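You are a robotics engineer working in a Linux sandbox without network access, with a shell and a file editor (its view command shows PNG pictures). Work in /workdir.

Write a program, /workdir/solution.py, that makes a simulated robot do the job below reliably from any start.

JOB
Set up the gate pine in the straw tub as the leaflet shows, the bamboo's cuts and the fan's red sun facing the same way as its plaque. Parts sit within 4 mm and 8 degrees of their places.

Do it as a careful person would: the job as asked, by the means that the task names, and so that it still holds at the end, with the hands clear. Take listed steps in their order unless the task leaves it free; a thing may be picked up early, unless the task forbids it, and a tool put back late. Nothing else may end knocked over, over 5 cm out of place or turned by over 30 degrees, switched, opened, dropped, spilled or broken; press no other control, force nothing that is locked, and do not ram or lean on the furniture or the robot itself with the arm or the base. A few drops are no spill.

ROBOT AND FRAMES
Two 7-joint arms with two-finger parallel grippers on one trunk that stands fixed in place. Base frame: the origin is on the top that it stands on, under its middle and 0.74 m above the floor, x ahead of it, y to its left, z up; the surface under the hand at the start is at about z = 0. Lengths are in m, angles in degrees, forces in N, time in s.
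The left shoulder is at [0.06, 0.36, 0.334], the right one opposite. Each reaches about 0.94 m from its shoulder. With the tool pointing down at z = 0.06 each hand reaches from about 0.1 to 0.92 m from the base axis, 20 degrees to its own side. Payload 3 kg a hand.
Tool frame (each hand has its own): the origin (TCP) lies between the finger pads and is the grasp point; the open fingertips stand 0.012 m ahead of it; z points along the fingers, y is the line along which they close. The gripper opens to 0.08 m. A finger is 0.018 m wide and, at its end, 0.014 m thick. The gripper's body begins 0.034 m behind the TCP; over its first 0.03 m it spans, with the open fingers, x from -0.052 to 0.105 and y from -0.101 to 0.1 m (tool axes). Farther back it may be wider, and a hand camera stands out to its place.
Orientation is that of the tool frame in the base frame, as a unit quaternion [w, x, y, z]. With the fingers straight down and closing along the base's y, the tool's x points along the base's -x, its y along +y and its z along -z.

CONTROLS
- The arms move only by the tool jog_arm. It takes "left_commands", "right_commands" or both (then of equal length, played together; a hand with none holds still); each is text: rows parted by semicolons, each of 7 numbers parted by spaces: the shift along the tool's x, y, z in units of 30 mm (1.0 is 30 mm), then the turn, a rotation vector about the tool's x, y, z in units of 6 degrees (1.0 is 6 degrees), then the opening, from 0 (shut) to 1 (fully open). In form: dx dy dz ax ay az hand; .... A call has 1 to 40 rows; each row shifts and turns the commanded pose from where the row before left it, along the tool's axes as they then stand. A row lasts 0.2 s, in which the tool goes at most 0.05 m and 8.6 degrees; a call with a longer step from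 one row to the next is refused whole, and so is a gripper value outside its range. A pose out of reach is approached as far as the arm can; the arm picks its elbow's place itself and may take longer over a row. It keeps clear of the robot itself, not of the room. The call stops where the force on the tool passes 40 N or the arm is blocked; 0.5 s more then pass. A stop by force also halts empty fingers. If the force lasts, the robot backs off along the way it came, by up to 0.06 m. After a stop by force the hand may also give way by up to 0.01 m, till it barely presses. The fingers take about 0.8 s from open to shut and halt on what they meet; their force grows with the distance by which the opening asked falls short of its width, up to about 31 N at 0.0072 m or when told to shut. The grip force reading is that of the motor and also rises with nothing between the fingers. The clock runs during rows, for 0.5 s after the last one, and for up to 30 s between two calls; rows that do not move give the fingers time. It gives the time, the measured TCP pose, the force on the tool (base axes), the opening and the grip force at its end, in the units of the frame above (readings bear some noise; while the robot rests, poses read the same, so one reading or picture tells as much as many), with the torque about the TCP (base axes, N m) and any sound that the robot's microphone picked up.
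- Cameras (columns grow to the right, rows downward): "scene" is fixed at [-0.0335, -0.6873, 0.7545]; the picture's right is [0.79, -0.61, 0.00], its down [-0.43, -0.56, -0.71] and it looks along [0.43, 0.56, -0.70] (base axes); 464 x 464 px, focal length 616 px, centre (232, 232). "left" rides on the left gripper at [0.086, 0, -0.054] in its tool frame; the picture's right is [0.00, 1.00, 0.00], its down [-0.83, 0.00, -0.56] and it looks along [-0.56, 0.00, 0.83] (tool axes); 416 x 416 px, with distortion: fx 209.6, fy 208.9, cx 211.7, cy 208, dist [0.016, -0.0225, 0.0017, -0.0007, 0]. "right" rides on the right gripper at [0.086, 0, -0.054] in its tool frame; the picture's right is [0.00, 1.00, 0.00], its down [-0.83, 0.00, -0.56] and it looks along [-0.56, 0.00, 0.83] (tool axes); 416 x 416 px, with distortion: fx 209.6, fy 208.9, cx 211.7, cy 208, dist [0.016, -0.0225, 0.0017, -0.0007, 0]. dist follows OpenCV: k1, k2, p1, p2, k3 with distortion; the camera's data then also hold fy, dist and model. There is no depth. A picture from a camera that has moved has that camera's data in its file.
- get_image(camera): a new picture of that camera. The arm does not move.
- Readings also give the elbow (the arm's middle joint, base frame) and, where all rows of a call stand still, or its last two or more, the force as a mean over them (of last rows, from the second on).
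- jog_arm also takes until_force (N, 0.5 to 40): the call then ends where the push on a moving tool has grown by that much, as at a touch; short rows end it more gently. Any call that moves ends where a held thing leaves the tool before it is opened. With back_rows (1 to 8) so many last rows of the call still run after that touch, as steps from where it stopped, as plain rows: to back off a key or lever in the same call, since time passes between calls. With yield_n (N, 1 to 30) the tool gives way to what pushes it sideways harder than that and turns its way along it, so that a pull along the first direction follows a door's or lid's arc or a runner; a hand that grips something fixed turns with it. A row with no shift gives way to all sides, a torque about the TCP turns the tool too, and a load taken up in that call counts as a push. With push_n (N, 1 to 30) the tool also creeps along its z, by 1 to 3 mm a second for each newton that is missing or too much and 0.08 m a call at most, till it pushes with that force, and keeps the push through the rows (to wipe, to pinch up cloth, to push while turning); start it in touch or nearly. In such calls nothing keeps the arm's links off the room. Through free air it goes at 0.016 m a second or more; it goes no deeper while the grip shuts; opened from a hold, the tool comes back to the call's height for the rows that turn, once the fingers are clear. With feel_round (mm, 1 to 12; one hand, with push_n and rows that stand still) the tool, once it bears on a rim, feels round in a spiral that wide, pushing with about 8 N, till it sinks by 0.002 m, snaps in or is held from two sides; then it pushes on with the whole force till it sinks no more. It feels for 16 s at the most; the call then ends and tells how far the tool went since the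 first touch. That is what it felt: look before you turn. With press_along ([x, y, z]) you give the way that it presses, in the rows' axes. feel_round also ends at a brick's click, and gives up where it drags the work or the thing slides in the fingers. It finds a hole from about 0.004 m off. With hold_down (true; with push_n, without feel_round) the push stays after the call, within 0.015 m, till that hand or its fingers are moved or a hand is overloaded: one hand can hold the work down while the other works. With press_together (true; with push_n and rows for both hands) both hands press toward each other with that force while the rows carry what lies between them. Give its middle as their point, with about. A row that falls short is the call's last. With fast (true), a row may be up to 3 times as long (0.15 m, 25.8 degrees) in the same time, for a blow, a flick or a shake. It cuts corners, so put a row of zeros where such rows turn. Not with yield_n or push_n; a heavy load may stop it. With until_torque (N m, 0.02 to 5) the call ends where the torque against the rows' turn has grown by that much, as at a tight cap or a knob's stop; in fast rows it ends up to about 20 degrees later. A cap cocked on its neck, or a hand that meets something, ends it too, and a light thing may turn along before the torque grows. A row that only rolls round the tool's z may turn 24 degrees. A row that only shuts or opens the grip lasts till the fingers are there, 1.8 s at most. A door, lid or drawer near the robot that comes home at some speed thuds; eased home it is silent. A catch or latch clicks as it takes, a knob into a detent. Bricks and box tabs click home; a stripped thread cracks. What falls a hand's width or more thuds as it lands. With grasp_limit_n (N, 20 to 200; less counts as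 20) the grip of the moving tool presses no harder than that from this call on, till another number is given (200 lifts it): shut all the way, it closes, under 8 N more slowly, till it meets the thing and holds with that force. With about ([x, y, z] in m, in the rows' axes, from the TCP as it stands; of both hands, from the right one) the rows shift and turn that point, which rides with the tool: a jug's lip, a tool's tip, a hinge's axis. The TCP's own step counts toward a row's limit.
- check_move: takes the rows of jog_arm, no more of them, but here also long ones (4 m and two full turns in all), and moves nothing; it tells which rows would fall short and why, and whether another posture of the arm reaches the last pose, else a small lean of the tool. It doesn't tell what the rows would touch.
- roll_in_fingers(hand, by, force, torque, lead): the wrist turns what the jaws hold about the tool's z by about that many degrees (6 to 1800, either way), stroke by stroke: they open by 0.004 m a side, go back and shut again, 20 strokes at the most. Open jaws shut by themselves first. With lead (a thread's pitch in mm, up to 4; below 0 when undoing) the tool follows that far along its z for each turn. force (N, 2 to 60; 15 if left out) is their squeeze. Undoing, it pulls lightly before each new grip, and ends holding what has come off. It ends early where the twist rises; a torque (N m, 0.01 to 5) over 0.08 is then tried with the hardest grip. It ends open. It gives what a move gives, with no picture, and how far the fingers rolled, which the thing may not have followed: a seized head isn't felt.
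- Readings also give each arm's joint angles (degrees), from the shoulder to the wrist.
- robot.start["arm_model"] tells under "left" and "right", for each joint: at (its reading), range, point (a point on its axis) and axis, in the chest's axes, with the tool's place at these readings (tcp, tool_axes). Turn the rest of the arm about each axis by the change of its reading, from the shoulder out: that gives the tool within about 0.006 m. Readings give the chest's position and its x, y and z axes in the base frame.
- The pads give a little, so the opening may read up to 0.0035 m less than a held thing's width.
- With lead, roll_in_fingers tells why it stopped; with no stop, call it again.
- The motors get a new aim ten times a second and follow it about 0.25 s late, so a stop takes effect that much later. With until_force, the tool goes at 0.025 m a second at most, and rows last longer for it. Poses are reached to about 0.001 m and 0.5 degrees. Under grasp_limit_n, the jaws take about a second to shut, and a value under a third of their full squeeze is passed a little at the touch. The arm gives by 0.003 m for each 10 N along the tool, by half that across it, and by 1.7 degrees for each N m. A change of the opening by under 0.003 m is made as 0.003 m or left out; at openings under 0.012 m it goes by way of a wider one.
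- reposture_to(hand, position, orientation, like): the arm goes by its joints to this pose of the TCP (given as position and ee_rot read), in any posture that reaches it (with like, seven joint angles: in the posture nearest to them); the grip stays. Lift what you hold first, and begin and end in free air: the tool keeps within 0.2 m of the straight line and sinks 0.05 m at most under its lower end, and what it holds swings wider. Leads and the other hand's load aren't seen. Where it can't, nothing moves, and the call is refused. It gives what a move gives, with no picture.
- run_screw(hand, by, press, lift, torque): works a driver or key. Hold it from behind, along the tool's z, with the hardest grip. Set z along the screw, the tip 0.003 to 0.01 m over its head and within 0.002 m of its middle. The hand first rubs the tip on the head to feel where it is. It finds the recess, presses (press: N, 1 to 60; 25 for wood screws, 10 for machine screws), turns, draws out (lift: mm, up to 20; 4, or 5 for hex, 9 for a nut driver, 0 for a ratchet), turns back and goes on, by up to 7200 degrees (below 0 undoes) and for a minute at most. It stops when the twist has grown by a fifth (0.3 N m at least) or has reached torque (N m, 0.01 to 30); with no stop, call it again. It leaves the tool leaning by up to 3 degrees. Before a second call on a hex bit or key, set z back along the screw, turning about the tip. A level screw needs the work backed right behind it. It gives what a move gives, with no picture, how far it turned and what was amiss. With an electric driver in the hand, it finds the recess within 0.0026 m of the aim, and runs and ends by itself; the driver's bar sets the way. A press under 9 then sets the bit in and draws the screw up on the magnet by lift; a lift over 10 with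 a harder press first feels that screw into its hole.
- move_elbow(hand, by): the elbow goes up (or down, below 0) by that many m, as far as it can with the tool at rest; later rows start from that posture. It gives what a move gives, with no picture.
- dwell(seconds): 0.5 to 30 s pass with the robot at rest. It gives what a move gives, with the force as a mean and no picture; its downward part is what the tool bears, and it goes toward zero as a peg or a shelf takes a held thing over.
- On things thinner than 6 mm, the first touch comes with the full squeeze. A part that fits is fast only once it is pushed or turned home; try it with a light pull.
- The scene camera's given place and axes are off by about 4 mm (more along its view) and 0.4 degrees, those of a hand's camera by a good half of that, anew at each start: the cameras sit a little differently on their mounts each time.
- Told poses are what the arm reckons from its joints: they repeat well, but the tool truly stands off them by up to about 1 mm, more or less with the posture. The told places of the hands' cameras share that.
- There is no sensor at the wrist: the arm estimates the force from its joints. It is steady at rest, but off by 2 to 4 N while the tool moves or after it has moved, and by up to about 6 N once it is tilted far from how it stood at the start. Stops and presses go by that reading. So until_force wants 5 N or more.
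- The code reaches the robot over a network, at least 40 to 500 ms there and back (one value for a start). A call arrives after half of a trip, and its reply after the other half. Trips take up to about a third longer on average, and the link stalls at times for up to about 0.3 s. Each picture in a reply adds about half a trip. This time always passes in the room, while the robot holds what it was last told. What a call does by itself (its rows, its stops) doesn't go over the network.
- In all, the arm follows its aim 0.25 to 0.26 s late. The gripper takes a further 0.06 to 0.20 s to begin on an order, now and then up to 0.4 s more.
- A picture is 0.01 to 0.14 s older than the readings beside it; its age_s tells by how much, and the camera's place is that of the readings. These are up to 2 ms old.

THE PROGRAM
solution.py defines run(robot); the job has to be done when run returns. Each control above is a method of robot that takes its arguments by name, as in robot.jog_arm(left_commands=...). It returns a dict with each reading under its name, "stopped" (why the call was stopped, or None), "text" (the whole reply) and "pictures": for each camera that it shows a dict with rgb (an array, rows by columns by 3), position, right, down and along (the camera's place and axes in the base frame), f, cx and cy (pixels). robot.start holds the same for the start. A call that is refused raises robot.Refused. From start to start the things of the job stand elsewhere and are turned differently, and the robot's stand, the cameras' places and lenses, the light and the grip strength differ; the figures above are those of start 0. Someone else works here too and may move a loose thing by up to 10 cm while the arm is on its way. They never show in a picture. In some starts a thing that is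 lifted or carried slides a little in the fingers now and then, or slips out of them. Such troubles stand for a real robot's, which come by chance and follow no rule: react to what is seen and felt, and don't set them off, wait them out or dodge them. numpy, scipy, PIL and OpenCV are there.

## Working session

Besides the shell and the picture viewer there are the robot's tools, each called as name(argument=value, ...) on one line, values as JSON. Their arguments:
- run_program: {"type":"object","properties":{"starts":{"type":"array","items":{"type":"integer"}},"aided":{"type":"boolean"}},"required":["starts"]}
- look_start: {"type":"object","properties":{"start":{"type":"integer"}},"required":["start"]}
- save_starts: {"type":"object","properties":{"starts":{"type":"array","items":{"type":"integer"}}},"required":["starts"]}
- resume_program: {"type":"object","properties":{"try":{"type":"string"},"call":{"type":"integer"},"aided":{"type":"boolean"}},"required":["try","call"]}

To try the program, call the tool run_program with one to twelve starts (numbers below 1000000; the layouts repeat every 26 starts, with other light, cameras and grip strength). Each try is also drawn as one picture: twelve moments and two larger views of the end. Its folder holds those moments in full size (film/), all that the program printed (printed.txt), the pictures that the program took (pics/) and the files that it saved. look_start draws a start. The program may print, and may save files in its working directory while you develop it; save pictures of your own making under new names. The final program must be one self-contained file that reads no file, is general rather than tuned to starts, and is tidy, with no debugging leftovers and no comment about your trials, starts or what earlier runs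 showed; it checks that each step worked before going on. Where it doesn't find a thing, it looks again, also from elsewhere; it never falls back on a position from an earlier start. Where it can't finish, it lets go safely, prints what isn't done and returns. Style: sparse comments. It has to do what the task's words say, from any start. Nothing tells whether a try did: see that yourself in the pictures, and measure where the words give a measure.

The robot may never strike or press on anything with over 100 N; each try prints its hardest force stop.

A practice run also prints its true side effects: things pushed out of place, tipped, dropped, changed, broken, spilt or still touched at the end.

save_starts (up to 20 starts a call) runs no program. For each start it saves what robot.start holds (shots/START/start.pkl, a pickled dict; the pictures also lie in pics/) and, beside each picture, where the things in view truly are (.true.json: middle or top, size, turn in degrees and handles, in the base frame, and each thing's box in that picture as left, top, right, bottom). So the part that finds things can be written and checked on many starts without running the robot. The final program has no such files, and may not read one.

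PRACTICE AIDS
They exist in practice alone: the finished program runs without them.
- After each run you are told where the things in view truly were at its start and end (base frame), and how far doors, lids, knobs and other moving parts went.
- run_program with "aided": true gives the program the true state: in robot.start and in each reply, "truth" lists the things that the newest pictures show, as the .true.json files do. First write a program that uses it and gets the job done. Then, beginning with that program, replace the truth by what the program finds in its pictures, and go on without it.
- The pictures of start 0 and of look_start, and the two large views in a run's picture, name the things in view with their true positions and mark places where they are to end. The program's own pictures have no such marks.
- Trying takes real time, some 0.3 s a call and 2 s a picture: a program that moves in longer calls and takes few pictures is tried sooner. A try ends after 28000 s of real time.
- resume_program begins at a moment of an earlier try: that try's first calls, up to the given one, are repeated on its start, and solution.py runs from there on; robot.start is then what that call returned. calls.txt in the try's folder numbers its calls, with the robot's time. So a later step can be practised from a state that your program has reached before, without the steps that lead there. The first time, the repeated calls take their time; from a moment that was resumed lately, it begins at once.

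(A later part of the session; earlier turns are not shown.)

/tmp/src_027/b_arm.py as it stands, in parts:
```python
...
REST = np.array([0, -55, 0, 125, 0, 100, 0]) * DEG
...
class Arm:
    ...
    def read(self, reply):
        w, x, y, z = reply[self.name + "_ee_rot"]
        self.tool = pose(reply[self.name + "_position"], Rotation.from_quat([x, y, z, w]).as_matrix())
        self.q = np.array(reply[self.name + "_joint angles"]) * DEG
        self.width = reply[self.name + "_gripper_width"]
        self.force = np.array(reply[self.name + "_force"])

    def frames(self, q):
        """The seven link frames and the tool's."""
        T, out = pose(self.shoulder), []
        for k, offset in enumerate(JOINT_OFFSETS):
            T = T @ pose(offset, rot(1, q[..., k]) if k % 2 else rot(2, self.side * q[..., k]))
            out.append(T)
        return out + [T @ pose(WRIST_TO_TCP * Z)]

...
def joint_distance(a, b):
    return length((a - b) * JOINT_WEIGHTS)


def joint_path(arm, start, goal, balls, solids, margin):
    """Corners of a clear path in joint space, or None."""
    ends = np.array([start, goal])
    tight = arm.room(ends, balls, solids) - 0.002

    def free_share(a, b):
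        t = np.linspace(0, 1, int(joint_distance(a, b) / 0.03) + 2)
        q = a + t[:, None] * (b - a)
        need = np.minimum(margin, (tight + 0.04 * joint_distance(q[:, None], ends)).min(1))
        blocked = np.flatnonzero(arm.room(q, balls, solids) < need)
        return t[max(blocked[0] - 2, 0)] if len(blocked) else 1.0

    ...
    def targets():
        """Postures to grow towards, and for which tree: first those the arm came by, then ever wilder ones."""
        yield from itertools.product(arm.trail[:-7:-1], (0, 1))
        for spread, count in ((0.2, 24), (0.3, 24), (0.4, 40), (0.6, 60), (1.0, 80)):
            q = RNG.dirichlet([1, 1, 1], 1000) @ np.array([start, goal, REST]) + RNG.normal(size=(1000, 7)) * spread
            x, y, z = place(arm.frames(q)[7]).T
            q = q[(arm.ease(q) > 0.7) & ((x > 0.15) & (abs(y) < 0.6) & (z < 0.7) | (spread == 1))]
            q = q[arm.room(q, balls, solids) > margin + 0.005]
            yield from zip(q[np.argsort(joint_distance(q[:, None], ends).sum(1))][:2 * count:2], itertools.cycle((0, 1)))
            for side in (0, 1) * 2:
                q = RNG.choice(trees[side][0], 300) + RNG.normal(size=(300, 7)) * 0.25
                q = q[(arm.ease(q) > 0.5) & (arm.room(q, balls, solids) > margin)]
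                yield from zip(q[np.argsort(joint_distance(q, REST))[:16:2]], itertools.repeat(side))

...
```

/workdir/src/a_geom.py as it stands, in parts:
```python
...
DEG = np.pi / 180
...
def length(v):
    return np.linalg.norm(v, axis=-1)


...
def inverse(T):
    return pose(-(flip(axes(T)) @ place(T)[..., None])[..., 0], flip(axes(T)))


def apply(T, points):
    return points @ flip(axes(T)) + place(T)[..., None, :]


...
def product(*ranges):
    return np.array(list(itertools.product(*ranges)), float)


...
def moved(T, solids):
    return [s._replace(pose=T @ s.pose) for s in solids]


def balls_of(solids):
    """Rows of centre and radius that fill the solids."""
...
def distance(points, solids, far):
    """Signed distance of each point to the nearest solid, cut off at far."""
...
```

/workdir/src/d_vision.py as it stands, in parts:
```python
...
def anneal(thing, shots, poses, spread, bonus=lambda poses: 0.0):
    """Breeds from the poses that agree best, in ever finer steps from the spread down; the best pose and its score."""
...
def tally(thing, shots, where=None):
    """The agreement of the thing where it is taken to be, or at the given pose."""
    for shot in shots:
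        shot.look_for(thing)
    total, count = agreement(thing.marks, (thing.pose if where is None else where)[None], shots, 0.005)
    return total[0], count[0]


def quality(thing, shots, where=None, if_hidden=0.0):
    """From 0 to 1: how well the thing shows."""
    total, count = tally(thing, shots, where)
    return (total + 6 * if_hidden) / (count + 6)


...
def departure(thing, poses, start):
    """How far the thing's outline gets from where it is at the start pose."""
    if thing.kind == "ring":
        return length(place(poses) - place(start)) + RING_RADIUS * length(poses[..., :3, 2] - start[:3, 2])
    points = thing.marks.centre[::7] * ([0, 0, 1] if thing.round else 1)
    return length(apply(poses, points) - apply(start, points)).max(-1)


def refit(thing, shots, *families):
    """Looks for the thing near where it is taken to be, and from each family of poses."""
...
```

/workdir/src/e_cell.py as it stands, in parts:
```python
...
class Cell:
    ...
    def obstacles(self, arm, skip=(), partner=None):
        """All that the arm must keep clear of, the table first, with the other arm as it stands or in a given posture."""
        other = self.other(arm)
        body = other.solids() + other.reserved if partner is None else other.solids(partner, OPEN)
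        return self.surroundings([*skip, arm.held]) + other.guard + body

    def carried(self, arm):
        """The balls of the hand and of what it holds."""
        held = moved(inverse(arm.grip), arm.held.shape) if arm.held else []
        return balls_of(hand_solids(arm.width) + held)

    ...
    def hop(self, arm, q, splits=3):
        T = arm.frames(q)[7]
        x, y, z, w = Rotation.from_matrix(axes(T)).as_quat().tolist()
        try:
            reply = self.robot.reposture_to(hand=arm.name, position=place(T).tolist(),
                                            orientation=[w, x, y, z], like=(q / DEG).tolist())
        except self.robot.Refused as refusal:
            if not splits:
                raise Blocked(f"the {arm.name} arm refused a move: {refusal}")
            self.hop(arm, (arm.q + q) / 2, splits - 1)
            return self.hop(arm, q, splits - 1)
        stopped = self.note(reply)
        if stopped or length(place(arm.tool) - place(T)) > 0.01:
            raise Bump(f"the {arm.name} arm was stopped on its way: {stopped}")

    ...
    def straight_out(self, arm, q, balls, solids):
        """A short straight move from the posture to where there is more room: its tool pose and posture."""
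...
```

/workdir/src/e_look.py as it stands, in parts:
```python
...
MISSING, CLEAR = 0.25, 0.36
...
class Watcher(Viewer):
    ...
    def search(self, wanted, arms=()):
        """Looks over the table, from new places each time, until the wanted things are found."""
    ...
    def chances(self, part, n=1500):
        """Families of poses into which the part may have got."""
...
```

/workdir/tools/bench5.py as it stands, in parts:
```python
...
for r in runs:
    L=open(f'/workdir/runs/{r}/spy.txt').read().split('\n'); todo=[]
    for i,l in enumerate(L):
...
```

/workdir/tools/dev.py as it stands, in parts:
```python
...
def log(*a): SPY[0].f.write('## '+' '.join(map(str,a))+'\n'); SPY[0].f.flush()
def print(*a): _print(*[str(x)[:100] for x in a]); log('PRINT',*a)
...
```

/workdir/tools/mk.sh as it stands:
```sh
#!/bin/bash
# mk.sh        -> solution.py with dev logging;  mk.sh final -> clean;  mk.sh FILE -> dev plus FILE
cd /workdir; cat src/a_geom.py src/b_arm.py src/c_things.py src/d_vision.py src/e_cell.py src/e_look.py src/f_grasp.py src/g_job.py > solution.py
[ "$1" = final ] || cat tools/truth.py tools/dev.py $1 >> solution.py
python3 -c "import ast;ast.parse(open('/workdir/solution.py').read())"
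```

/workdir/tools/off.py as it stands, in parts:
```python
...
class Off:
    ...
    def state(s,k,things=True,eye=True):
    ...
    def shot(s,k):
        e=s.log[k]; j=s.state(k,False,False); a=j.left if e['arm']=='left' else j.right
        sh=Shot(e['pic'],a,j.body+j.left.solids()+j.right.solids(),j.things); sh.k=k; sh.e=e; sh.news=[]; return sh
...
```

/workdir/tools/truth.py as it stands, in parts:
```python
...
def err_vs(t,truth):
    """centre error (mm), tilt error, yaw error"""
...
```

```bash
cd /workdir; cat src/d_vision.py | sed -n 330,520p; cat tools/truth.py
```

```text
        poses = np.vstack([poses[order], nudged(poses[RNG.choice(order, 220)], RNG.choice(thing.marks.centre, 220), change)])
        if k % 3 == 1 and thing.loose:
            poses = np.vstack([poses, *(lookalikes(thing, best[0], shot, 750 // len(shots)) for shot in shots)])
        if k % 3 == 2:
            swings = nudged(best[0], thing.token, RNG.normal(size=(400, 6)) * [0.001, 0.001, 0.001, 0.4, 0.4, 0])
            slides = best[0] @ pose(np.linspace(-0.15, 0.15, 0 if thing.loose else 60)[:, None] * X)
            poses = np.vstack([poses, slides, swings if thing.round else best[0] @ spin(np.arange(4, 360, 4) * DEG)])
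    return best


def find_edges(thing, shot, reach):
    """The likeliest edge within so many pixels of each mark: the marks' centres and radii, the normals of the planes
    through the camera and the edges, and weights."""
    shot.look_for(thing)
    points, outward, valid = shot.outline(thing.marks, thing.pose)
    some, points, outward = Marks(*(v[valid] for v in thing.marks)), points[valid], outward[valid]
    if not valid.any():
        return points, np.zeros(0), points, np.zeros(0)
    offsets = np.arange(-reach - 2, reach + 2.1, 0.5)
    pixel = length(points) / shot.f
    line = points + offsets[:, None, None] * pixel[:, None] * outward
    tone, shade = sample(shot.rgb, *shot.pixels(line)), shot.shades_at(some.colour, line)
    slope = length(tone[4:] - tone[:-4])
    before, here, after = slope[1:-3], slope[2:-2], slope[3:-1]
    merit = (here >= before) * (here >= after) * here / (here + 14 + 0.15 * tone[4:-4].mean(-1))
    merit *= (0.1 + np.maximum(shade[:-8], shade[1:-7])) * (1 - 0.6 * shade[8:])
    best = (merit * np.exp(-(offsets[4:-4, None] / reach) ** 2 / 2)).argmax(0), np.arange(len(points))
    bend = np.maximum(2 * here[best] - before[best] - after[best], 1e-6)
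    offset = offsets[4:-4][best[0]] + np.clip((after[best] - before[best]) / bend / 4, -0.25, 0.25)
    sight = unit(points + (offset * pixel)[:, None] * outward)
    planes = unit(outward - (outward * sight).sum(-1, keepdims=True) * sight)
    radii = ((points - apply(inverse(shot.camera) @ thing.pose, some.centre)) * outward).sum(-1)
    return some.centre, radii, planes, some.sharp * merit[best]


def adjust(things, shots, reaches=(5, 3, 2), arms=()):
    """Puts the things' outlines on their edges. Each shot may have drifted a little, and the cameras of the given arms
    may sit differently on their hands. Gives the covariance of each thing's pose, in its own axes."""
    priors = [np.repeat([0.005, 0.08], 3) * thing.freedom + 1e-7 for thing in things]
    priors += [np.repeat([0.0005, 0.0015], 3)] * len(shots) + [np.repeat([0.003, 0.005], 3)] * len(arms)
    block = {key: slice(6 * k, 6 * k + 6) for k, key in enumerate([*things, *shots, *arms])}
    prior = np.concatenate(priors)
    for reach in reaches:
        rows, offs, weights = [], [], []
        for thing, shot in itertools.product(things, shots):
            centres, radii, planes, weight = find_edges(thing, shot, reach)
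            T = inverse(shot.camera) @ thing.pose
            seen, turned = apply(T, centres), planes @ axes(T)
            row = np.zeros((len(seen), len(prior)))
            row[:, block[thing]] = np.c_[turned, np.cross(centres, turned)]
            for key in {shot, shot.arm} & set(block):
                row[:, block[key]] = -np.c_[planes, np.cross(seen, planes)]
            scale = shot.f / length(seen)
            rows.append(scale[:, None] * row)
            offs.append(scale * ((seen * planes).sum(-1) + radii))
            weights.append(weight)
        J, offs, weights = map(np.concatenate, (rows, offs, weights))
        past = np.zeros(len(prior))
        for key, T in [(shot, shot.drift) for shot in shots] + [(arm, arm.eye) for arm in arms]:
            past[block[key]] = np.r_[place(T), to_vector(axes(T))]
        x = np.zeros(len(prior))
        for _ in range(8):
            w = 3 * weights / (1 + ((offs + J @ x) / (0.6 * reach)) ** 2) ** 2
            doubt = np.linalg.inv(J.T @ (w[:, None] * J) + np.diag(prior ** -2.0))
            x = -doubt @ (J.T @ (w * offs) + past / prior ** 2)
        for keys, name in ((things, "pose"), (shots, "drift"), (arms, "eye")):
            for key in keys:
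                setattr(key, name, nudged(getattr(key, name), 0 * Z, x[block[key]]))
    return [doubt[block[thing], block[thing]] for thing in things]


def tally(thing, shots, where=None):
    """The agreement of the thing where it is taken to be, or at the given pose."""
    for shot in shots:
        shot.look_for(thing)
    total, count = agreement(thing.marks, (thing.pose if where is None else where)[None], shots, 0.005)
    return total[0], count[0]


def quality(thing, shots, where=None, if_hidden=0.0):
    """From 0 to 1: how well the thing shows."""
    total, count = tally(thing, shots, where)
    return (total + 6 * if_hidden) / (count + 6)


def token_places(thing, shots, count):
    """The places over the table from which the thing's telling colour shows best."""
    heights = np.arange(0.006, 0.14, 0.012) if thing.loose else [thing.token[2]]
    grid = np.stack(np.meshgrid(np.arange(-0.14, 0.86, 0.007), np.arange(-0.85, 0.92, 0.007), heights), -1)
    grid = grid.reshape(len(grid), -1, 3).astype(np.float32)
    votes = 0.0
    for shot in shots:
        shot.look_for(thing, alone=True)
        seen = apply(inverse(shot.camera).astype(np.float32), grid)
        shade = cv2.GaussianBlur(shot.shade(thing.colour), (0, 0), 1.2 if thing.loose else 7)
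        votes = votes + shot.shows(seen) * (sample(shade, *shot.pixels(seen)) - 0.35)
    votes, grid = votes.ravel(), grid.reshape(-1, 3)
    votes, grid = votes[votes > 0.15], grid[votes > 0.15]
    out = []
    while len(votes) and len(out) < count:
        out.append(grid[votes.argmax()])
        far = length(grid - out[-1]) > (0.05 if thing.loose else 0.1)
        votes, grid = votes[far], grid[far]
    return out


def seek(thing, shots, solids):
    """The best pose and score of the thing anywhere on the table, turned any way and clear of the solids."""
    balls = balls_of(thing.shape)[::2]

    def resting(poses):
        if not thing.loose:
            return np.zeros(len(poses))
        low = (apply(poses, balls[:, :3])[..., 2] - balls[:, 3]).min(-1)
        sunk = -np.minimum(low, gap(poses, balls, solids))
        return -2000 * np.maximum(sunk - 0.004, 0) - 300 * np.maximum(low - 0.08, 0) - 100 * np.maximum(low - 0.004, 0)

    best, n = (None, 0.0), 4000
    everywhere = product((0.45, 0.55, 0.65), (-0.3, -0.1, 0.1, 0.3), [thing.token[2]])
    for point in everywhere if thing.kind == "leaflet" else token_places(thing, shots, 5):
        R = rot(2, RNG.uniform(-np.pi, np.pi, n))
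        scatter = RNG.normal(size=(n, 3)) * [0.04, 0.04, 0]
        if thing.kind == "leaflet":  # it faces the robot, and its white is too like the table's grey to lead to it
            R, scatter = rot(2, RNG.normal(-np.pi / 2, 0.25, n)), scatter * [1.2, 2.5, 0]
        elif thing.loose:
            level = (thing.kind != "ring") * np.pi / 2 + RNG.normal(0, 0.1, n)
            R = R @ rot(0, np.where(RNG.random(n) < 0.3, level, np.arccos(RNG.uniform(-1, 1, n)))) @ rot(2, RNG.uniform(0, 7, n))
            scatter = RNG.normal(size=(n, 3)) * ([0.02, 0.02, 0.004] if thing.kind in POLES else 0.004)
        seeds = pose(point + scatter, R) @ pose(-thing.token)
        seeds = seeds[np.argsort(-resting(seeds).clip(max=-2), kind="stable")[:1200]]
        best = max(best, anneal(thing, shots, seeds, 0.006 if thing.loose else 0.015, resting), key=lambda b: b[1])
    return best


def standing_on(feet):
    return (pose(feet[:, None]) @ TURNS).reshape(-1, 4, 4)


def seek_standing(thing, shots, feet):
    """The best pose and score of the thing upright on one of the points."""
    def firm(poses):
        off = length(place(poses)[:, None] - feet).min(1)
        return -(off / 0.003) ** 2 - (angle_between(poses[:, :3, 2], Z) / (3 * DEG)) ** 2

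    return anneal(thing, shots, standing_on(feet), 0.003, firm)


def seek_slid(thing, shot, n=2500):
    """The best pose of the thing if it was pushed over the table."""
    points = thing.marks.centre[::9]
    heights, middle = apply(thing.pose, points)[:, 2], apply(thing.pose, points).mean(0)
    slides = pose(middle + RNG.uniform(-0.11, 0.11, (n, 3)) * [1, 1, 0], rot(2, RNG.normal(0, 0.2, n))) @ pose(-middle)
    return anneal(thing, [shot], slides @ thing.pose, 0.008,
                  lambda poses: -2000 * abs(apply(poses, points)[..., 2] - heights).max(-1))[0]


def departure(thing, poses, start):
    """How far the thing's outline gets from where it is at the start pose."""
    if thing.kind == "ring":
        return length(place(poses) - place(start)) + RING_RADIUS * length(poses[..., :3, 2] - start[:3, 2])
    points = thing.marks.centre[::7] * ([0, 0, 1] if thing.round else 1)
    return length(apply(poses, points) - apply(start, points)).max(-1)


def refit(thing, shots, *families):
    """Looks for the thing near where it is taken to be, and from each family of poses."""
    def likely(poses):
        return -1.5 * np.log(1 + (departure(thing, poses, start) / 0.004) ** 2)

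    start = thing.pose
    change = RNG.normal(size=(300, 6)) * np.repeat([0.003, 0.04], 3) * thing.freedom
    near = np.vstack([start[None], nudged(start, thing.token, change)])
    best = max((anneal(thing, shots, seeds, 0.004, likely) for seeds in (near, *families)), key=lambda fit: fit[1])[0]
    thing.pose = best @ spin(-heading(inverse(start) @ best)) if thing.round else best


def slips(part, tool, n=1500):
    """Poses that a held part may have taken between the fingers."""
    change = RNG.normal(size=(n, 6)) * [0.009, 0.002, 0.009, 0.3, 0.45, 0.3] * (RNG.random((n, 6)) < 0.45)
    poses = nudged(tool, 0 * Z, change) @ inverse(tool) @ part.pose
    return poses @ pose(RNG.normal(0, 0.012, (n, 1)) * (RNG.random((n, 1)) < 0.3) * Z)


NAMES={'straw tub':'tub','tall bamboo pole':'tall pole','medium bamboo pole':'medium pole','short bamboo pole':'short pole','straw rope ring':'ring','pine sprig':'pine','berry sprig':'berry','ornamental cabbage':'cabbage','gold fan':'fan','leaflet':'leaflet','sprig stand':'sprig stand','pole stand':'pole stand','clay flower pot':'pot','twine ball':'twine'}
def true_pose(t):
    k=NAMES[t['name']]; R=rot(2,t['yaw']*DEG)@rot(0,t['tilt']*DEG); c=np.array(t['centre'],float)
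    off={'tub':[0,.003,-.0375],'ring':[0,0,0]}.get(k,[0,0,-t['size'][2]/2])
    return k,pose(c+R@off,R)
def merge_truth(old,new):
    out=list(old)
    for t in new or []:
        if t['name'] not in NAMES: continue
        same=[o for o in out if o['name']==t['name']]
        if t['name']=='pine sprig':
            same=[o for o in same if np.linalg.norm(np.array(o['centre'])-t['centre'])<.03]
        out=[o for o in out if not any(o is s for s in same)]+[t]
    return out
def err_vs(t,truth):
    """centre error (mm), tilt error, yaw error"""
    best=None
    for x in truth:
        if NAMES.get(x['name'])!=t.kind: continue
        k,T=true_pose(x)
        if t.loose:
            half=0 if k=='ring' else x['size'][2]/2; e=apply(t.pose,half*Z[None])[0]-x['centre']; tl=np.arccos(np.clip(t.pose[2,2],-1,1))/DEG-x['tilt']
            if k=='ring': tl=np.arccos(min(abs(t.pose[2,2]),1))/DEG-min(x['tilt'],180-x['tilt'])
        else: e=place(t.pose)-place(T); tl=0
        yw=0 if t.round or k in('pot','twine') else wrap(heading(t.pose)-x['yaw']*DEG)/DEG
        if 'stand' in k: yw=(yw+90)%180-90
        if best is None or length(e)<length(best[0])/1000: best=(e*1000,tl,yw)
    return best
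```

```bash
cd /workdir; cat > tools/bench6.py <<'E'
exec(open('/workdir/tools/off.py').read())
runs=[r.split('/')[-2] for r in sorted(glob.glob('/workdir/runs/03[0]*/data.pkl'))][int(sys.argv[1])::2]
for r in runs:
    o=Off(r)
    for k,e in enumerate(o.log):
        if not e['tag'].endswith('gauge/snap') or not any(e['arm'] in x[3] for x in e['things']): continue
        j=o.state(k); h=j.left if e['arm']=='left' else j.right; p=h.held
        tr=o.log[k+1]['truth']; e0=err_vs(p,tr); t0=time.time()
        if e0 is None: continue
        shots=[o.shot(k)]; j=o.state(k); was=p.pose
        un=anneal(p,shots,was[None],0.002,lambda poses:-(departure(p,poses,was)/0.0012)**2)[0]
        refit(p,shots,*j.chances(p)); e1=err_vs(p,tr); qu,qf=quality(p,shots,un),quality(p,shots)
        take=qf>=max(qu+0.12,CLEAR)
        print(r[4:],k,'%-11s'%p.kind,'TAKE' if take else 'keep','unm %.2f free %.2f n%d (d%.1f)'%(qu,qf,tally(p,shots)[1],departure(p,p.pose,was)*1000),'err was %.1f t%.1f y%.1f -> %.1f t%.1f y%.1f'%(length(e0[0]),e0[1],e0[2],length(e1[0]),e1[1],e1[2]),'%.1fs'%(time.time()-t0),flush=True)
E
(OMP_NUM_THREADS=1 python3 tools/bench6.py 0 > /tmp/b0.txt 2>&1 &  OMP_NUM_THREADS=1 python3 tools/bench6.py 1 > /tmp/b1.txt 2>&1; wait); cat /tmp/b0.txt /tmp/b1.txt | wc -l; cat /tmp/b0.txt /tmp/b1.txt | awk '$0~/TAKE/ || $0~/err was ([89]|[1-9][0-9]+)\./'
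```

```text
0
```

```bash
cd /workdir; python3 - <<'E'
exec(open('/workdir/tools/off.py').read())
o=Off('030_start225')
for k in range(17,34): print(k,o.log[k]['tag'],o.log[k]['arm'],[x[0] for x in o.log[k]['things'] if x[3]])
E
```

```text
17 install/locate left []
18 install/fetch/confirm left []
19 install/carry_on right ['tall pole']
20 install/resurvey/overview right ['tall pole']
21 install/resurvey/overview right ['tall pole']
22 install/resurvey/overview right ['tall pole']
23 install/resurvey/overview right ['tall pole']
24 install/carry_on right ['tall pole']
25 install/carry_on/hand_over/gauge left ['tall pole']
26 install/carry_on/hand_over/gauge right ['tall pole']
27 install/carry_on/hand_over/gauge right ['tall pole']
28 install/carry_on right ['tall pole']
29 install/carry_on/insert/gauge left ['tall pole']
30 install/carry_on/insert/gauge right ['tall pole']
31 install/carry_on/insert/gauge right ['tall pole']
32 install/carry_on right ['tall pole']
33 install/carry_on/insert/gauge left ['tall pole']
```

```bash
cd /workdir; sed -i "s#gauge/snap#gauge#" tools/bench6.py; (OMP_NUM_THREADS=1 python3 tools/bench6.py 0 > /tmp/b0.txt 2>&1 &  OMP_NUM_THREADS=1 python3 tools/bench6.py 1 > /tmp/b1.txt 2>&1; wait); cat /tmp/b0.txt /tmp/b1.txt | wc -l; cat /tmp/b0.txt /tmp/b1.txt | awk '$0~/TAKE/ || $0~/err was ([89]|[1-9][0-9]+)\./'
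```

```text
147
start208 26 tall pole   TAKE unm 0.25 free 0.57 n88 (d29.0) err was 24.9 t-1.9 y11.0 -> 3.7 t1.5 y10.5 1.2s
start208 185 berry       TAKE unm 0.59 free 0.73 n30 (d5.1) err was 2.5 t-2.8 y0.0 -> 4.1 t2.2 y0.0 0.7s
start211 104 fan         TAKE unm 0.39 free 0.71 n27 (d24.0) err was 1.4 t0.2 y-1.3 -> 10.0 t13.7 y-1.3 1.1s
start214 32 medium pole TAKE unm 0.42 free 0.75 n51 (d23.1) err was 0.6 t0.1 y0.6 -> 10.3 t7.1 y-0.8 1.2s
start217 42 medium pole TAKE unm 0.42 free 0.63 n50 (d21.4) err was 1.5 t0.3 y0.2 -> 13.2 t6.3 y-2.4 1.2s
start217 101 pine        TAKE unm 0.34 free 0.65 n46 (d22.2) err was 6.4 t-3.1 y0.0 -> 15.5 t4.8 y0.0 0.7s
start217 146 berry       TAKE unm 0.46 free 0.67 n31 (d11.8) err was 5.7 t-7.8 y0.0 -> 6.0 t0.4 y0.0 0.7s
start219 79 pine        TAKE unm 0.37 free 0.55 n40 (d7.9) err was 0.5 t-0.9 y0.0 -> 5.9 t1.6 y0.0 0.7s
start219 103 fan         TAKE unm 0.39 free 0.53 n24 (d5.6) err was 1.8 t-0.9 y-0.0 -> 2.7 t0.1 y-3.3 1.0s
start223 51 medium pole TAKE unm 0.19 free 0.41 n94 (d25.9) err was 1.3 t0.1 y-0.2 -> 22.1 t3.5 y-8.0 1.2s
start213 20 tall pole   TAKE unm 0.42 free 0.54 n92 (d16.8) err was 1.8 t0.2 y1.9 -> 9.3 t3.2 y2.4 1.2s
start213 110 fan         TAKE unm 0.71 free 0.84 n60 (d14.0) err was 2.1 t0.1 y0.3 -> 7.6 t4.5 y1.7 1.1s
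start215 51 medium pole TAKE unm 0.41 free 0.55 n89 (d25.3) err was 0.6 t-0.9 y-0.8 -> 11.1 t7.8 y18.6 1.2s
start215 92 pine        keep unm 0.61 free 0.62 n63 (d15.3) err was 8.5 t-7.9 y0.0 -> 6.8 t-7.2 y0.0 0.7s
start218 20 tall pole   keep unm 0.45 free 0.56 n93 (d7.5) err was 16.0 t0.2 y-8.8 -> 10.4 t0.8 y1.4 1.3s
start221 20 tall pole   TAKE unm 0.43 free 0.68 n90 (d82.5) err was 2.4 t0.1 y-0.7 -> 24.0 t16.6 y176.6 1.3s
start221 32 medium pole TAKE unm 0.15 free 0.56 n88 (d77.7) err was 1.7 t-0.8 y-0.6 -> 17.8 t22.7 y100.8 1.2s
start221 79 pine        TAKE unm 0.48 free 0.61 n41 (d6.6) err was 1.1 t0.2 y0.0 -> 5.4 t1.3 y0.0 0.7s
start225 25 tall pole   TAKE unm 0.30 free 0.55 n93 (d37.6) err was 34.6 t-8.9 y-11.0 -> 8.2 t-6.7 y-43.7 1.3s
start225 29 tall pole   TAKE unm 0.35 free 0.55 n97 (d24.2) err was 13.4 t-8.7 y-0.4 -> 23.0 t-7.4 y-26.9 1.2s
```

```bash
cd /workdir; cat > tools/bench7.py <<'E'
exec(open('/workdir/tools/off.py').read())
src=open('/workdir/src/b_arm.py').read(); src=src[src.index('def joint_path'):]
new=src.replace("def joint_path","def joint_path2").replace("        yield from itertools.product(arm.trail[:-7:-1], (0, 1))","        yield from ((ends.mean(0) + share * (REST - ends.mean(0)), 0) for share in (0.3, 0.6, 1))\n        yield from itertools.product(arm.trail[:-7:-1], (0, 1))")
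exec(new)
import re
runs=[r.split('/')[-2] for r in sorted(glob.glob('/workdir/runs/030*/data.pkl'))][int(sys.argv[1])::2]
for r in runs:
    o=Off(r); L=open(f'/workdir/runs/{r}/spy.txt').read().split('\n')
    for k,e in enumerate(o.log[:-1]):
        if not e['tag'].endswith('carry_on') or not o.log[k+1]['tag'].endswith('gauge'): continue
        j=o.state(k); h=[a for a in j.arms if a.held][0]; goal=o.log[k+1]['q'][h.name]
        i=next(i for i,l in enumerate(L) if l.rstrip().endswith('shot %d'%k))
        qs=[np.array(eval(re.search(r' q=(\[.*?\])',l).group(1)))*DEG for l in L[:i] if ' q=' in l and h.name in l.split('t=')[0]]
        h.trail=[a for a,l in zip(qs,[l for l in L[:i] if ' q=' in l and h.name in l.split('t=')[0]][1:]) if 'reposture' in l]
        balls,solids=j.carried(h),j.obstacles(h); held=balls_of(moved(inverse(h.grip),h.held.shape))
        a=j.straight_out(h,h.q,balls,solids)[1]; b=j.straight_out(h,goal,balls,solids)[1]; out=[]
        for f in (joint_path,joint_path2):
            t0=time.time(); p=f(h,a,b,balls,solids,0.03); t0=time.time()-t0
            if p is None: out.append('NONE'); continue
            if len(p)==1: break
            q=np.vstack([x+np.linspace(0,1,int(joint_distance(x,y)/0.03)+2)[:,None]*(y-x) for x,y in zip([a]+p,p)])
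            T=h.frames(q)[7]; low=(apply(T,held[:,:3])[...,2]).min(-1); near=distance(apply(T,held[:,:3]),solids,0.2).min(-1)
            out.append('n%d len%.1f dip%3.0f near%3d t%.1f'%(len(p),len(q)*0.03,1000*(min(low[0],low[-1])-low.min()),(near<0.075).sum(),t0))
        if out: print(r[4:],k,'%-11s'%h.held.kind,' | '.join(out),flush=True)
E
(OMP_NUM_THREADS=1 python3 tools/bench7.py 0 > /tmp/b0.txt 2>&1 &  OMP_NUM_THREADS=1 python3 tools/bench7.py 1 > /tmp/b1.txt 2>&1; wait); cat /tmp/b0.txt /tmp/b1.txt
```

```text
start208 25 tall pole   n4 len1.6 dip 22 near 42 t0.3 | n3 len2.8 dip  0 near 20 t0.5
start208 41 medium pole n2 len3.3 dip  0 near 37 t0.1 | n2 len3.3 dip  0 near 37 t0.1
start208 53 short pole  n2 len3.9 dip  0 near  7 t0.6 | n2 len3.5 dip  0 near 17 t0.4
start208 58 short pole  n2 len2.9 dip  0 near  8 t0.1 | n2 len2.9 dip  0 near  8 t0.1
start208 74 short pole  n4 len4.0 dip 20 near 51 t0.9 | n3 len4.2 dip 45 near 19 t0.9
start208 78 short pole  n2 len0.8 dip 16 near 22 t0.2 | n2 len1.2 dip 15 near 19 t0.3
start208 90 ring        n2 len2.2 dip  0 near 14 t0.0 | n2 len2.0 dip  0 near 19 t0.0
start208 96 ring        n2 len2.2 dip 13 near 15 t0.5 | n3 len2.2 dip 62 near 58 t0.6
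start208 113 pine        n2 len2.7 dip  0 near 23 t0.0 | n2 len2.4 dip  0 near 34 t0.0
start208 125 pine        n2 len2.3 dip  0 near  6 t0.1 | n2 len2.3 dip  0 near  6 t0.1
start208 131 pine        n2 len2.8 dip  0 near  9 t0.0 | n2 len1.9 dip  0 near 26 t0.0
start208 161 cabbage     n2 len2.8 dip  0 near  7 t0.7 | n3 len3.5 dip  0 near  8 t0.8
start208 184 berry       n4 len2.9 dip  0 near 35 t3.0 | n4 len4.2 dip  0 near 18 t0.8
start211 20 tall pole   n3 len2.8 dip  0 near 64 t0.4 | n3 len2.6 dip  0 near 25 t0.6
start211 44 short pole  n3 len2.6 dip  0 near 15 t0.1 | n2 len2.1 dip  0 near 20 t0.0
start211 56 ring        n3 len3.0 dip  0 near 34 t0.1 | n3 len2.1 dip  0 near 19 t0.4
start211 62 ring        n2 len3.1 dip 52 near 23 t0.1 | n2 len2.2 dip 36 near 49 t0.0
start211 79 pine        n2 len3.6 dip  0 near 31 t0.1 | n2 len3.6 dip  0 near 31 t0.2
start211 91 pine        n3 len3.5 dip  0 near  8 t0.2 | n3 len3.5 dip  0 near  8 t0.2
start211 103 fan         n2 len3.4 dip  0 near 13 t0.1 | n2 len3.4 dip  0 near 13 t0.1
start211 121 cabbage     n2 len2.5 dip  0 near 21 t0.0 | n2 len1.4 dip  0 near 11 t0.0
start211 133 berry       n2 len2.5 dip  0 near  7 t0.0 | n2 len1.7 dip  0 near  6 t0.0
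start214 19 tall pole   n3 len2.7 dip  0 near 19 t0.4 | n2 len2.3 dip  0 near 15 t0.4
start214 43 short pole  n5 len5.6 dip  0 near 32 t1.5 | n4 len4.1 dip  0 near 22 t0.8
start214 61 ring        n2 len2.3 dip  5 near 20 t0.1 | n2 len2.3 dip  5 near 20 t0.1
start214 78 pine        n2 len1.9 dip  0 near  6 t0.0 | n2 len1.6 dip  0 near  6 t0.0
start214 90 pine        n3 len3.2 dip  0 near 56 t0.1 | n4 len3.9 dip  0 near 37 t0.5
start214 114 cabbage     n2 len2.4 dip  0 near 46 t0.0 | n2 len1.6 dip  0 near 21 t0.4
start214 128 berry       n2 len2.2 dip  0 near  8 t0.0 | n2 len2.1 dip  0 near 29 t0.0
start214 134 berry       n2 len1.6 dip  0 near  8 t0.3 | n2 len1.7 dip  0 near  8 t0.3
start217 19 tall pole   n2 len2.2 dip  0 near 16 t0.0 | n2 len0.9 dip  0 near 19 t0.0
start217 31 medium pole n2 len3.5 dip  0 near 18 t0.2 | n2 len2.6 dip  0 near 43 t0.0
start217 41 medium pole n2 len1.9 dip  0 near 11 t0.4 | n2 len1.9 dip  0 near 20 t0.3
start217 53 short pole  n3 len5.3 dip  0 near 26 t0.6 | n3 len2.6 dip  0 near 20 t0.5
start217 71 ring        n3 len2.7 dip224 near 41 t0.4 | n3 len4.0 dip 54 near 12 t0.6
start217 88 pine        n2 len3.4 dip  0 near 23 t0.1 | n2 len3.4 dip  0 near 23 t0.1
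start217 100 pine        n3 len2.8 dip  0 near  9 t1.2 | n3 len3.2 dip 39 near 35 t0.6
start217 118 fan         n2 len4.3 dip  8 near 41 t0.1 | n2 len4.3 dip  8 near 41 t0.2
start217 130 cabbage     n2 len1.2 dip 29 near 34 t0.3 | n4 len1.1 dip 17 near 27 t0.3
start217 145 berry       n2 len3.6 dip  0 near 30 t0.0 | n3 len1.2 dip 27 near 41 t0.4
start219 19 tall pole   n3 len1.1 dip 12 near 26 t0.3 | n2 len0.8 dip  0 near 17 t0.3
start219 31 medium pole n3 len3.2 dip  0 near 10 t1.2 | n3 len3.4 dip  0 near 14 t1.5
start219 43 short pole  n5 len4.1 dip  4 near 29 t1.7 | n5 len3.8 dip  4 near 31 t1.8
start219 55 ring        n2 len1.8 dip  0 near  4 t0.1 | n2 len1.8 dip  0 near  4 t0.1
start219 78 pine        n2 len3.5 dip  0 near 16 t0.1 | n2 len1.9 dip  1 near 24 t0.0
start219 90 pine        n2 len3.2 dip  0 near 23 t0.1 | n3 len2.0 dip  0 near 35 t0.6
start219 102 fan         n4 len3.3 dip  0 near 49 t1.9 | n4 len3.7 dip 16 near 70 t1.6
start219 126 berry       n2 len3.0 dip  0 near 27 t0.1 | n2 len3.0 dip  0 near 27 t0.2
start223 20 tall pole   n2 len2.7 dip  0 near 24 t0.0 | n2 len1.9 dip  0 near  4 t0.0
start223 32 short pole  n2 len2.2 dip  0 near  2 t0.0 | n2 len1.4 dip  0 near 15 t0.0
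start223 50 medium pole n3 len3.1 dip  0 near 24 t0.5 | n3 len2.3 dip  0 near 34 t0.6
start223 62 ring        n2 len2.6 dip  0 near 35 t1.0 | n2 len2.6 dip  0 near 13 t0.7
start223 68 ring        n2 len3.6 dip  0 near 27 t0.1 | n2 len2.7 dip  0 near 10 t0.1
start223 85 pine        n3 len4.2 dip  0 near 59 t0.7 | n4 len5.1 dip  0 near 35 t0.8
start223 97 pine        n4 len1.8 dip 25 near 53 t0.3 | n3 len1.6 dip 20 near 47 t0.3
start223 121 cabbage     n2 len2.2 dip  0 near 15 t0.1 | n2 len1.7 dip  0 near 19 t0.0
start223 133 berry       n3 len1.8 dip  0 near 48 t0.3 | n3 len1.6 dip  0 near 39 t0.4
start210 19 tall pole   n2 len3.4 dip  0 near 14 t0.0 | n2 len2.4 dip  0 near 48 t0.1
start210 31 short pole  n2 len2.8 dip  0 near  2 t0.0 | n2 len1.6 dip  0 near  2 t0.0
start210 37 short pole  n2 len2.3 dip 14 near 33 t0.6 | n3 len2.7 dip 48 near 28 t0.7
start210 61 ring        n2 len2.8 dip  0 near  1 t0.1 | n2 len2.8 dip  0 near  1 t0.1
start210 84 pine        n2 len2.5 dip  1 near 12 t0.6 | n2 len2.4 dip  0 near  8 t0.7
start210 96 pine        n3 len1.8 dip  0 near 30 t0.9 | n3 len2.5 dip  0 near 34 t0.9
start210 108 fan         n2 len3.5 dip  0 near 15 t0.1 | n2 len3.5 dip  0 near 15 t0.1
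start210 120 cabbage     n2 len4.4 dip  0 near 24 t0.0 | n3 len4.4 dip  0 near 42 t0.2
start210 132 berry       n2 len1.8 dip  0 near 11 t0.0 | n2 len1.3 dip  0 near 12 t0.0
start213 19 tall pole   n2 len1.7 dip  0 near 43 t0.3 | n2 len1.7 dip  0 near 33 t0.3
start213 31 short pole  n2 len3.2 dip  0 near  4 t0.0 | n2 len2.2 dip  0 near 17 t0.0
start213 37 short pole  n3 len4.0 dip  0 near 34 t0.3 | n4 len3.3 dip 14 near 20 t0.4
start213 49 medium pole n2 len2.5 dip  0 near  5 t0.1 | n2 len1.1 dip  0 near  7 t0.0
start213 62 ring        n2 len1.5 dip  0 near 17 t0.3 | n2 len2.1 dip  0 near 15 t0.6
start213 85 pine        n2 len2.8 dip  0 near 31 t0.0 | n2 len1.5 dip  0 near 18 t0.0
start213 97 pine        n4 len3.3 dip  6 near 54 t3.0 | n2 len2.2 dip 26 near 60 t1.5
start213 109 fan         n3 len4.4 dip  0 near 47 t0.6 | n3 len2.5 dip  0 near 43 t0.5
start213 121 cabbage     n3 len3.6 dip  0 near  6 t0.2 | n3 len3.6 dip  0 near  6 t0.2
start213 133 berry       n3 len3.8 dip  0 near  7 t0.1 | n3 len3.8 dip  0 near  7 t0.2
start215 20 tall pole   n2 len0.8 dip  0 near 20 t0.3 | n3 len0.9 dip  0 near 20 t0.2
start215 50 medium pole n2 len3.2 dip  1 near 13 t0.6 | n2 len3.3 dip  0 near 13 t0.6
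start215 62 ring        n3 len4.0 dip  0 near 18 t0.2 | n3 len2.7 dip  0 near 33 t0.3
start215 68 ring        n2 len3.7 dip  8 near 14 t0.1 | n2 len2.6 dip 11 near 35 t0.0
start215 91 pine        n2 len2.1 dip  0 near 22 t0.0 | n3 len1.8 dip  0 near 40 t0.5
start215 107 pine        n3 len4.4 dip  0 near 31 t0.2 | n3 len4.4 dip  0 near 31 t0.3
start215 131 cabbage     n2 len3.2 dip  0 near 10 t0.5 | n2 len2.2 dip  0 near 12 t0.1
start215 133 cabbage     n2 len2.0 dip 66 near 58 t1.8 | n4 len3.0 dip  0 near 24 t2.7
start215 145 berry       n2 len2.1 dip  0 near 10 t1.6 | n2 len1.8 dip  0 near 11 t5.3
start215 151 berry       NONE | n2 len2.2 dip  0 near 18 t1.6
start218 19 tall pole   n2 len2.3 dip  0 near 11 t0.6 | n2 len2.0 dip  0 near 11 t0.5
start218 35 short pole  n4 len3.8 dip  0 near 57 t0.6 | n3 len3.6 dip  0 near 52 t0.6
start218 47 medium pole n3 len4.7 dip  0 near 13 t0.8 | n3 len4.7 dip  0 near 16 t0.8
start218 59 ring        n3 len3.6 dip  0 near 15 t0.2 | n3 len3.6 dip  0 near 15 t0.2
start218 65 ring        n2 len3.1 dip  0 near 20 t0.1 | n2 len2.4 dip  0 near 34 t0.0
start218 82 pine        n3 len2.4 dip  0 near  9 t0.9 | n3 len3.2 dip  0 near 17 t1.0
start218 94 pine        n2 len2.3 dip  2 near 31 t0.3 | n2 len1.9 dip  0 near  5 t0.4
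start218 123 cabbage     n2 len2.5 dip  0 near 52 t0.0 | n2 len1.7 dip  0 near 49 t0.0
start218 135 berry       n2 len1.8 dip  4 near 42 t0.3 | n3 len1.9 dip  0 near 27 t0.4
start221 19 tall pole   n3 len2.2 dip  0 near 29 t0.5 | n2 len2.3 dip  0 near 24 t1.1
start221 43 short pole  n3 len3.2 dip  0 near 32 t0.6 | n3 len3.3 dip  0 near 12 t0.7
start221 55 ring        n2 len2.0 dip  0 near 28 t0.0 | n2 len2.0 dip  0 near 28 t0.1
start221 61 ring        n2 len2.5 dip 30 near 34 t0.1 | n2 len2.5 dip 30 near 34 t0.1
start221 78 pine        n2 len3.0 dip  0 near  3 t0.1 | n2 len1.4 dip  0 near  6 t0.0
start221 90 pine        n3 len4.0 dip  0 near 33 t0.1 | n3 len4.0 dip  0 near 33 t0.2
start221 115 cabbage     n4 len3.2 dip  0 near 55 t0.7 | n4 len2.7 dip  0 near 27 t0.7
start221 130 berry       n3 len3.6 dip  0 near 37 t0.8 | n3 len2.2 dip  0 near 42 t0.4
start225 44 short pole  n2 len2.7 dip  1 near 27 t0.0 | n2 len2.0 dip  0 near 19 t0.0
start225 50 short pole  n2 len1.9 dip  0 near 14 t0.0 | n2 len1.6 dip  0 near  7 t0.0
start225 62 medium pole n3 len1.9 dip  9 near 45 t0.3 | n3 len1.8 dip  0 near 37 t0.2
start225 75 ring        n2 len1.9 dip  0 near  0 t0.1 | n2 len1.9 dip  0 near  0 t0.3
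start225 81 ring        n2 len2.0 dip 39 near 13 t0.3 | n2 len2.0 dip 23 near 27 t0.3
start225 98 pine        n3 len2.2 dip 57 near 74 t0.4 | n4 len2.4 dip 47 near 78 t0.4
start225 111 pine        n4 len4.1 dip  7 near 13 t0.7 | n3 len4.1 dip  0 near 12 t1.2
start225 153 berry       n2 len2.7 dip  0 near 11 t0.6 | n2 len2.6 dip  0 near 17 t1.2
```

```bash
cd /workdir; python3 - <<'E'
s=open('tools/bench7.py').read()
a=s.index('new=src'); b=s.index('exec(new)')
s=s[:a]+'''new=src.replace("def joint_path","def joint_path2").replace("""            return out
""","""            for k, (a, b) in enumerate(zip([start] + out, out[1:])):
                a = out[k - 1] if k else start
                raised = (out[k] + share * (REST - out[k]) for share in (0.6, 0.4, 0.2))
                out[k] = next((q for q in raised if free_share(a, q) == 1 == free_share(q, b)), out[k])
            return out
""")
'''+s[b:]
s=s.replace("t0=time.time(); p=f(","RNG=np.random.default_rng(k); t0=time.time(); p=f(")
open('tools/bench7.py','w').write(s)
E
(OMP_NUM_THREADS=1 python3 tools/bench7.py 0 > /tmp/b0.txt 2>&1 &  OMP_NUM_THREADS=1 python3 tools/bench7.py 1 > /tmp/b1.txt 2>&1; wait); cat /tmp/b0.txt /tmp/b1.txt | python3 -c "
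import sys,re,numpy as np
R=[list(map(float,re.findall(r'(?:len|dip|near| t) *([0-9.]+)',l))) for l in sys.stdin]
R=np.array([r for r in R if len(r)==8]); print(len(R),R.mean(0).round(2),(R[:,1]>15).sum(),(R[:,5]>15).sum())"; grep start225 /tmp/b1.txt
```

```text
110 [ 2.8   3.5  24.74  0.34  2.91  3.25 20.85  0.36] 10 10
start225 44 short pole  n2 len2.7 dip  1 near 27 t0.0 | n2 len2.7 dip  0 near  3 t0.0
start225 50 short pole  n2 len1.9 dip  0 near 14 t0.0 | n2 len2.3 dip  0 near  5 t0.0
start225 62 medium pole n3 len2.9 dip  0 near 26 t0.5 | n3 len2.8 dip  0 near 27 t0.5
start225 75 ring        n2 len1.9 dip  0 near  0 t0.1 | n2 len1.9 dip  0 near  0 t0.1
start225 81 ring        n2 len2.0 dip 18 near 17 t0.2 | n2 len2.0 dip 37 near 31 t0.2
start225 98 pine        n3 len2.6 dip 46 near 62 t0.3 | n3 len2.6 dip 46 near 62 t0.4
start225 111 pine        n3 len4.1 dip  0 near 12 t0.6 | n3 len4.1 dip  0 near 12 t0.6
start225 153 berry       n2 len2.4 dip  0 near 13 t0.3 | n2 len2.4 dip  0 near 13 t0.3
```

```bash
cd /workdir; tools/mk.sh final; wc solution.py; awk 'length>120' solution.py | wc -l; awk 'length>130' solution.py | wc -l;  awk '{if(length>m)m=length}END{print m}' solution.py; python3 -m pyflakes solution.py; python3 -m pycodestyle --version; python3 - <<'E'
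import ast,re,collections
s=open('/workdir/solution.py').read(); t=ast.parse(s)
names=collections.Counter(re.findall(r'[A-Za-z_]\w*',s))
defs=set()
for n in ast.walk(t):
    if isinstance(n,(ast.FunctionDef,ast.ClassDef)): defs.add(n.name)
    if isinstance(n,ast.Name) and isinstance(n.ctx,ast.Store): defs.add(n.id)
    if isinstance(n,ast.Attribute) and isinstance(n.ctx,ast.Store): defs.add(n.attr)
    if isinstance(n,ast.arg): defs.add(n.arg)
print([d for d in defs if names[d]<2])
# unused locals / args
for f in ast.walk(t):
    if isinstance(f,ast.FunctionDef):
        st={n.id for n in ast.walk(f) if isinstance(n,ast.Name) and isinstance(n.ctx,ast.Store)}|{a.arg for a in f.args.args}
        ld={n.id for n in ast.walk(f) if isinstance(n,ast.Name) and isinstance(n.ctx,ast.Load)}
        u=st-ld-{'_','self'}
        if u: print(f.name,u)
E
grep -n "#" solution.py | grep -v "# ----"; awk 'length>120{print FILENAME":"FNR": "$0}' src/*.py
```

```text
  2238  13579 110688 solution.py
33
5
134
['run']
look_at {'price'}
132:# The form is box, rod (along its z), pill (a rod with rounded ends) or bamboo (a rod with its top cut aslant).
267:        self.guard = self.base + moved(foot, [column(0.098, 0, 0.14)])  # the robot keeps the other hand out of this
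463:# Stem length, whole length, radius of the head.
466:# In the tub's frame, with the plaque towards -y.
536:# Ranges of hue, saturation and brightness, and how well plain black passes for the colour.
549:# Bits of outline. Each lies off its centre by the radii, square to its tangent and to the line of sight,
550:# and counts only where that direction has a share of more than "least" along "face",
551:# and the line of sight one of less than "steep" along the thing's z.
657:        if kind == "pine":  # the needles' tips hardly show
985:        if thing.kind == "leaflet":  # it faces the robot, and its white is too like the table's grey to lead to it
1226:# Views over the left half of the table: the camera's place, what it looks at, its roll.
1519:                if shots and fresh:  # a second such change points to a wrong pose rather than to a move
1579:# Tool poses in the part's frame, by style and by turn about the part's axis.
1739:    leeway = 1.0  # scales the straight ways in and out
1740:    graze = 0.0  # by how much the hand may come closer to things than otherwise
1741:    passes = 0  # handovers of the part in work
1774:        if part.kind == "fan":  # its blade must not come down on the fingers
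2066:        self.alarm = not self.alarm and self.slippage(giver) > 0.004  # after an alarm, the gauging counts
src/b_arm.py:223:             yield from zip(q[np.argsort(joint_distance(q[:, None], ends).sum(1))][:2 * count:2], itertools.cycle((0, 1)))
src/d_vision.py:85:     cut, bore = (r * (outward + slope * outward[:, 1:2] * Z) + (whole - CUT_HEIGHT / 2) * Z for r in (POLE_RADIUS, BORE_RADIUS))
src/d_vision.py:116:     return joined(both_ways(ridge("wood", points + 2 * z * Z, outward, Z)), ridge("wood", points, outward, -Z, sharp=0.5))
src/d_vision.py:259:         return self.lens[0, 0] * seen[..., 0] / z + self.lens[0, 2], self.lens[1, 1] * seen[..., 1] / z + self.lens[1, 2]
src/d_vision.py:281:         valid = ((outward * face).sum(-1) > some.least) & (-sight[..., 2] < some.steep * length(sight)) & self.shows(points)
src/d_vision.py:315:     return nudged(T, RNG.choice(thing.marks.centre, n), np.c_[0.012 * shift * sight, 0.25 * turn * unit(np.cross(sight, Z))])
src/d_vision.py:330:         poses = np.vstack([poses[order], nudged(poses[RNG.choice(order, 220)], RNG.choice(thing.marks.centre, 220), change)])
src/d_vision.py:456:             R = R @ rot(0, np.where(RNG.random(n) < 0.3, level, np.arccos(RNG.uniform(-1, 1, n)))) @ rot(2, RNG.uniform(0, 7, n))
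src/e_cell.py:29:         """All that the arm must keep clear of, the table first, with the other arm as it stands or in a given posture."""
src/e_look.py:83:         return [t for t in parts if distance(np.maximum(place(t.pose) - 0.012 * Z, [-9, -9, 0.01]), base.solids(), 0.01) < 0]
src/e_look.py:131:                 at, target = [at, target] * np.array([1, -arm.side, 1]) + RNG.normal(0, scatter, (2, 3)) * [[1, 1, 0.5], [2, 2, 0]]
src/e_look.py:155:         return [p for base, points in ((stand, floors), (self.tub, holes)) if not base.lost for p in apply(base.pose, points)]
src/e_look.py:159:             fits = [anneal(thing, shots, pose(product(np.arange(0.6, 1.0, 0.01), np.arange(0.5, 1.0, 0.01), [0])), 0.006)]
src/e_look.py:214:         fits = [[seek_standing(pole, shots, foot[None]) for foot in apply(stand.pose, POLE_STAND_HOLES)] for pole in poles]
src/e_look.py:266:             end_for_end = part.pose @ pose((POLES[part.kind] + np.arange(-0.051, 0.052, 0.006))[:, None] * Z, rot(0, np.pi))
src/e_look.py:272:         """Fits the part to close pictures, along with the tub if that is near and in sight; whether the result is precise."""
src/e_look.py:313:             if self.measure(part, self.arms) and gap(part.pose, balls_of(part.shape), self.surroundings([part])) < 0.012:
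src/f_grasp.py:48:             yield style((FAN_LENGTH - 0.016) * Z, lean, roll, short, BLADE, flat if lean > 40 or short < 0.01 else np.inf)
src/f_grasp.py:183:         tracks = first, back(tools, k * RETREAT), back(tools, k * 0.015), tools, shifted(tools, rise / 2), shifted(tools, rise)
src/f_grasp.py:205:             caught = [hand_gap(shifted(grips.poses[live], h * Z), grips.width[live] + LOOSE, part.shape) < 0.003 for h in heights]
src/f_grasp.py:210:         down = [pose(place(above) + t * (place(tools) - place(above)), to_matrix(t * turn) @ axes(above)) for t in (0, 0.33, 0.66)]
src/f_grasp.py:215:         return self.options(arm, part, grips._replace(cost=grips.cost + DROP_PRICE * drop), tracks, [0] * 4 + [LOOSE] * 4)
src/f_grasp.py:282:         """The way down for the held part as it now sits in the hand. If it can't be turned, the hand may brush the others."""
src/f_grasp.py:300:         poses, balls = pose(RNG.uniform((0.2, -0.5, 0), (0.55, 0.5, 0), (n, 3)), R) @ pose(-part.token), balls_of(part.shape)
src/f_grasp.py:303:         cost = np.where(gap(poses, balls, self.obstacles(arm, [part], REST)[1:]) > 0.04, 40 * np.ptp(heights, axis=-1), np.inf)
src/f_grasp.py:313:         touches = np.array([pose(0.0035 * rot(1, (lean - 90) * DEG) @ Z) @ reaching(RING_RADIUS * X, lean, roll, ROPE_RADIUS + 0.0125)
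src/f_grasp.py:316:         cost = np.where(push > 0.5 * length(off), 1500 * length(off - push[:, None] * outward), np.inf) + np.zeros((len(tools), 1))
src/f_grasp.py:325:         free = gap(pose(np.linspace(0, 1, 6)[:, None] * push), balls, self.surroundings([thing, *riders])[1:] + self.body)
src/f_grasp.py:334:         spared = np.minimum(gap(tools, BODY_BALLS, thing.solids()), hand_gap(tools, shut, [s for t in riders for s in t.solids()]))
src/f_grasp.py:337:         cost = np.where(good, 2 * abs(glance) + 100 * abs(np.cross(unit(push), lever)[:, 2]) + 30 * length(lever), np.inf)
src/f_grasp.py:377:                     return Relay(found[0], Way(taker, grips.poses[index], grips.width[index], found[1], None, 0), price[index])
src/g_job.py:43:         near = [t for t in map(self.the, ("tub", "sprig stand", "pole stand")) if gap(np.eye(4), balls, t.solids()) < 0.045]
src/g_job.py:163:         self.short = np.clip(self.short + 0.7 * (place(ring.pose) - place(self.seat(ring))) @ self.pushed, -0.001, 0.005)
python3.13: No module named pyflakes
python3.13: No module named pycodestyle
```

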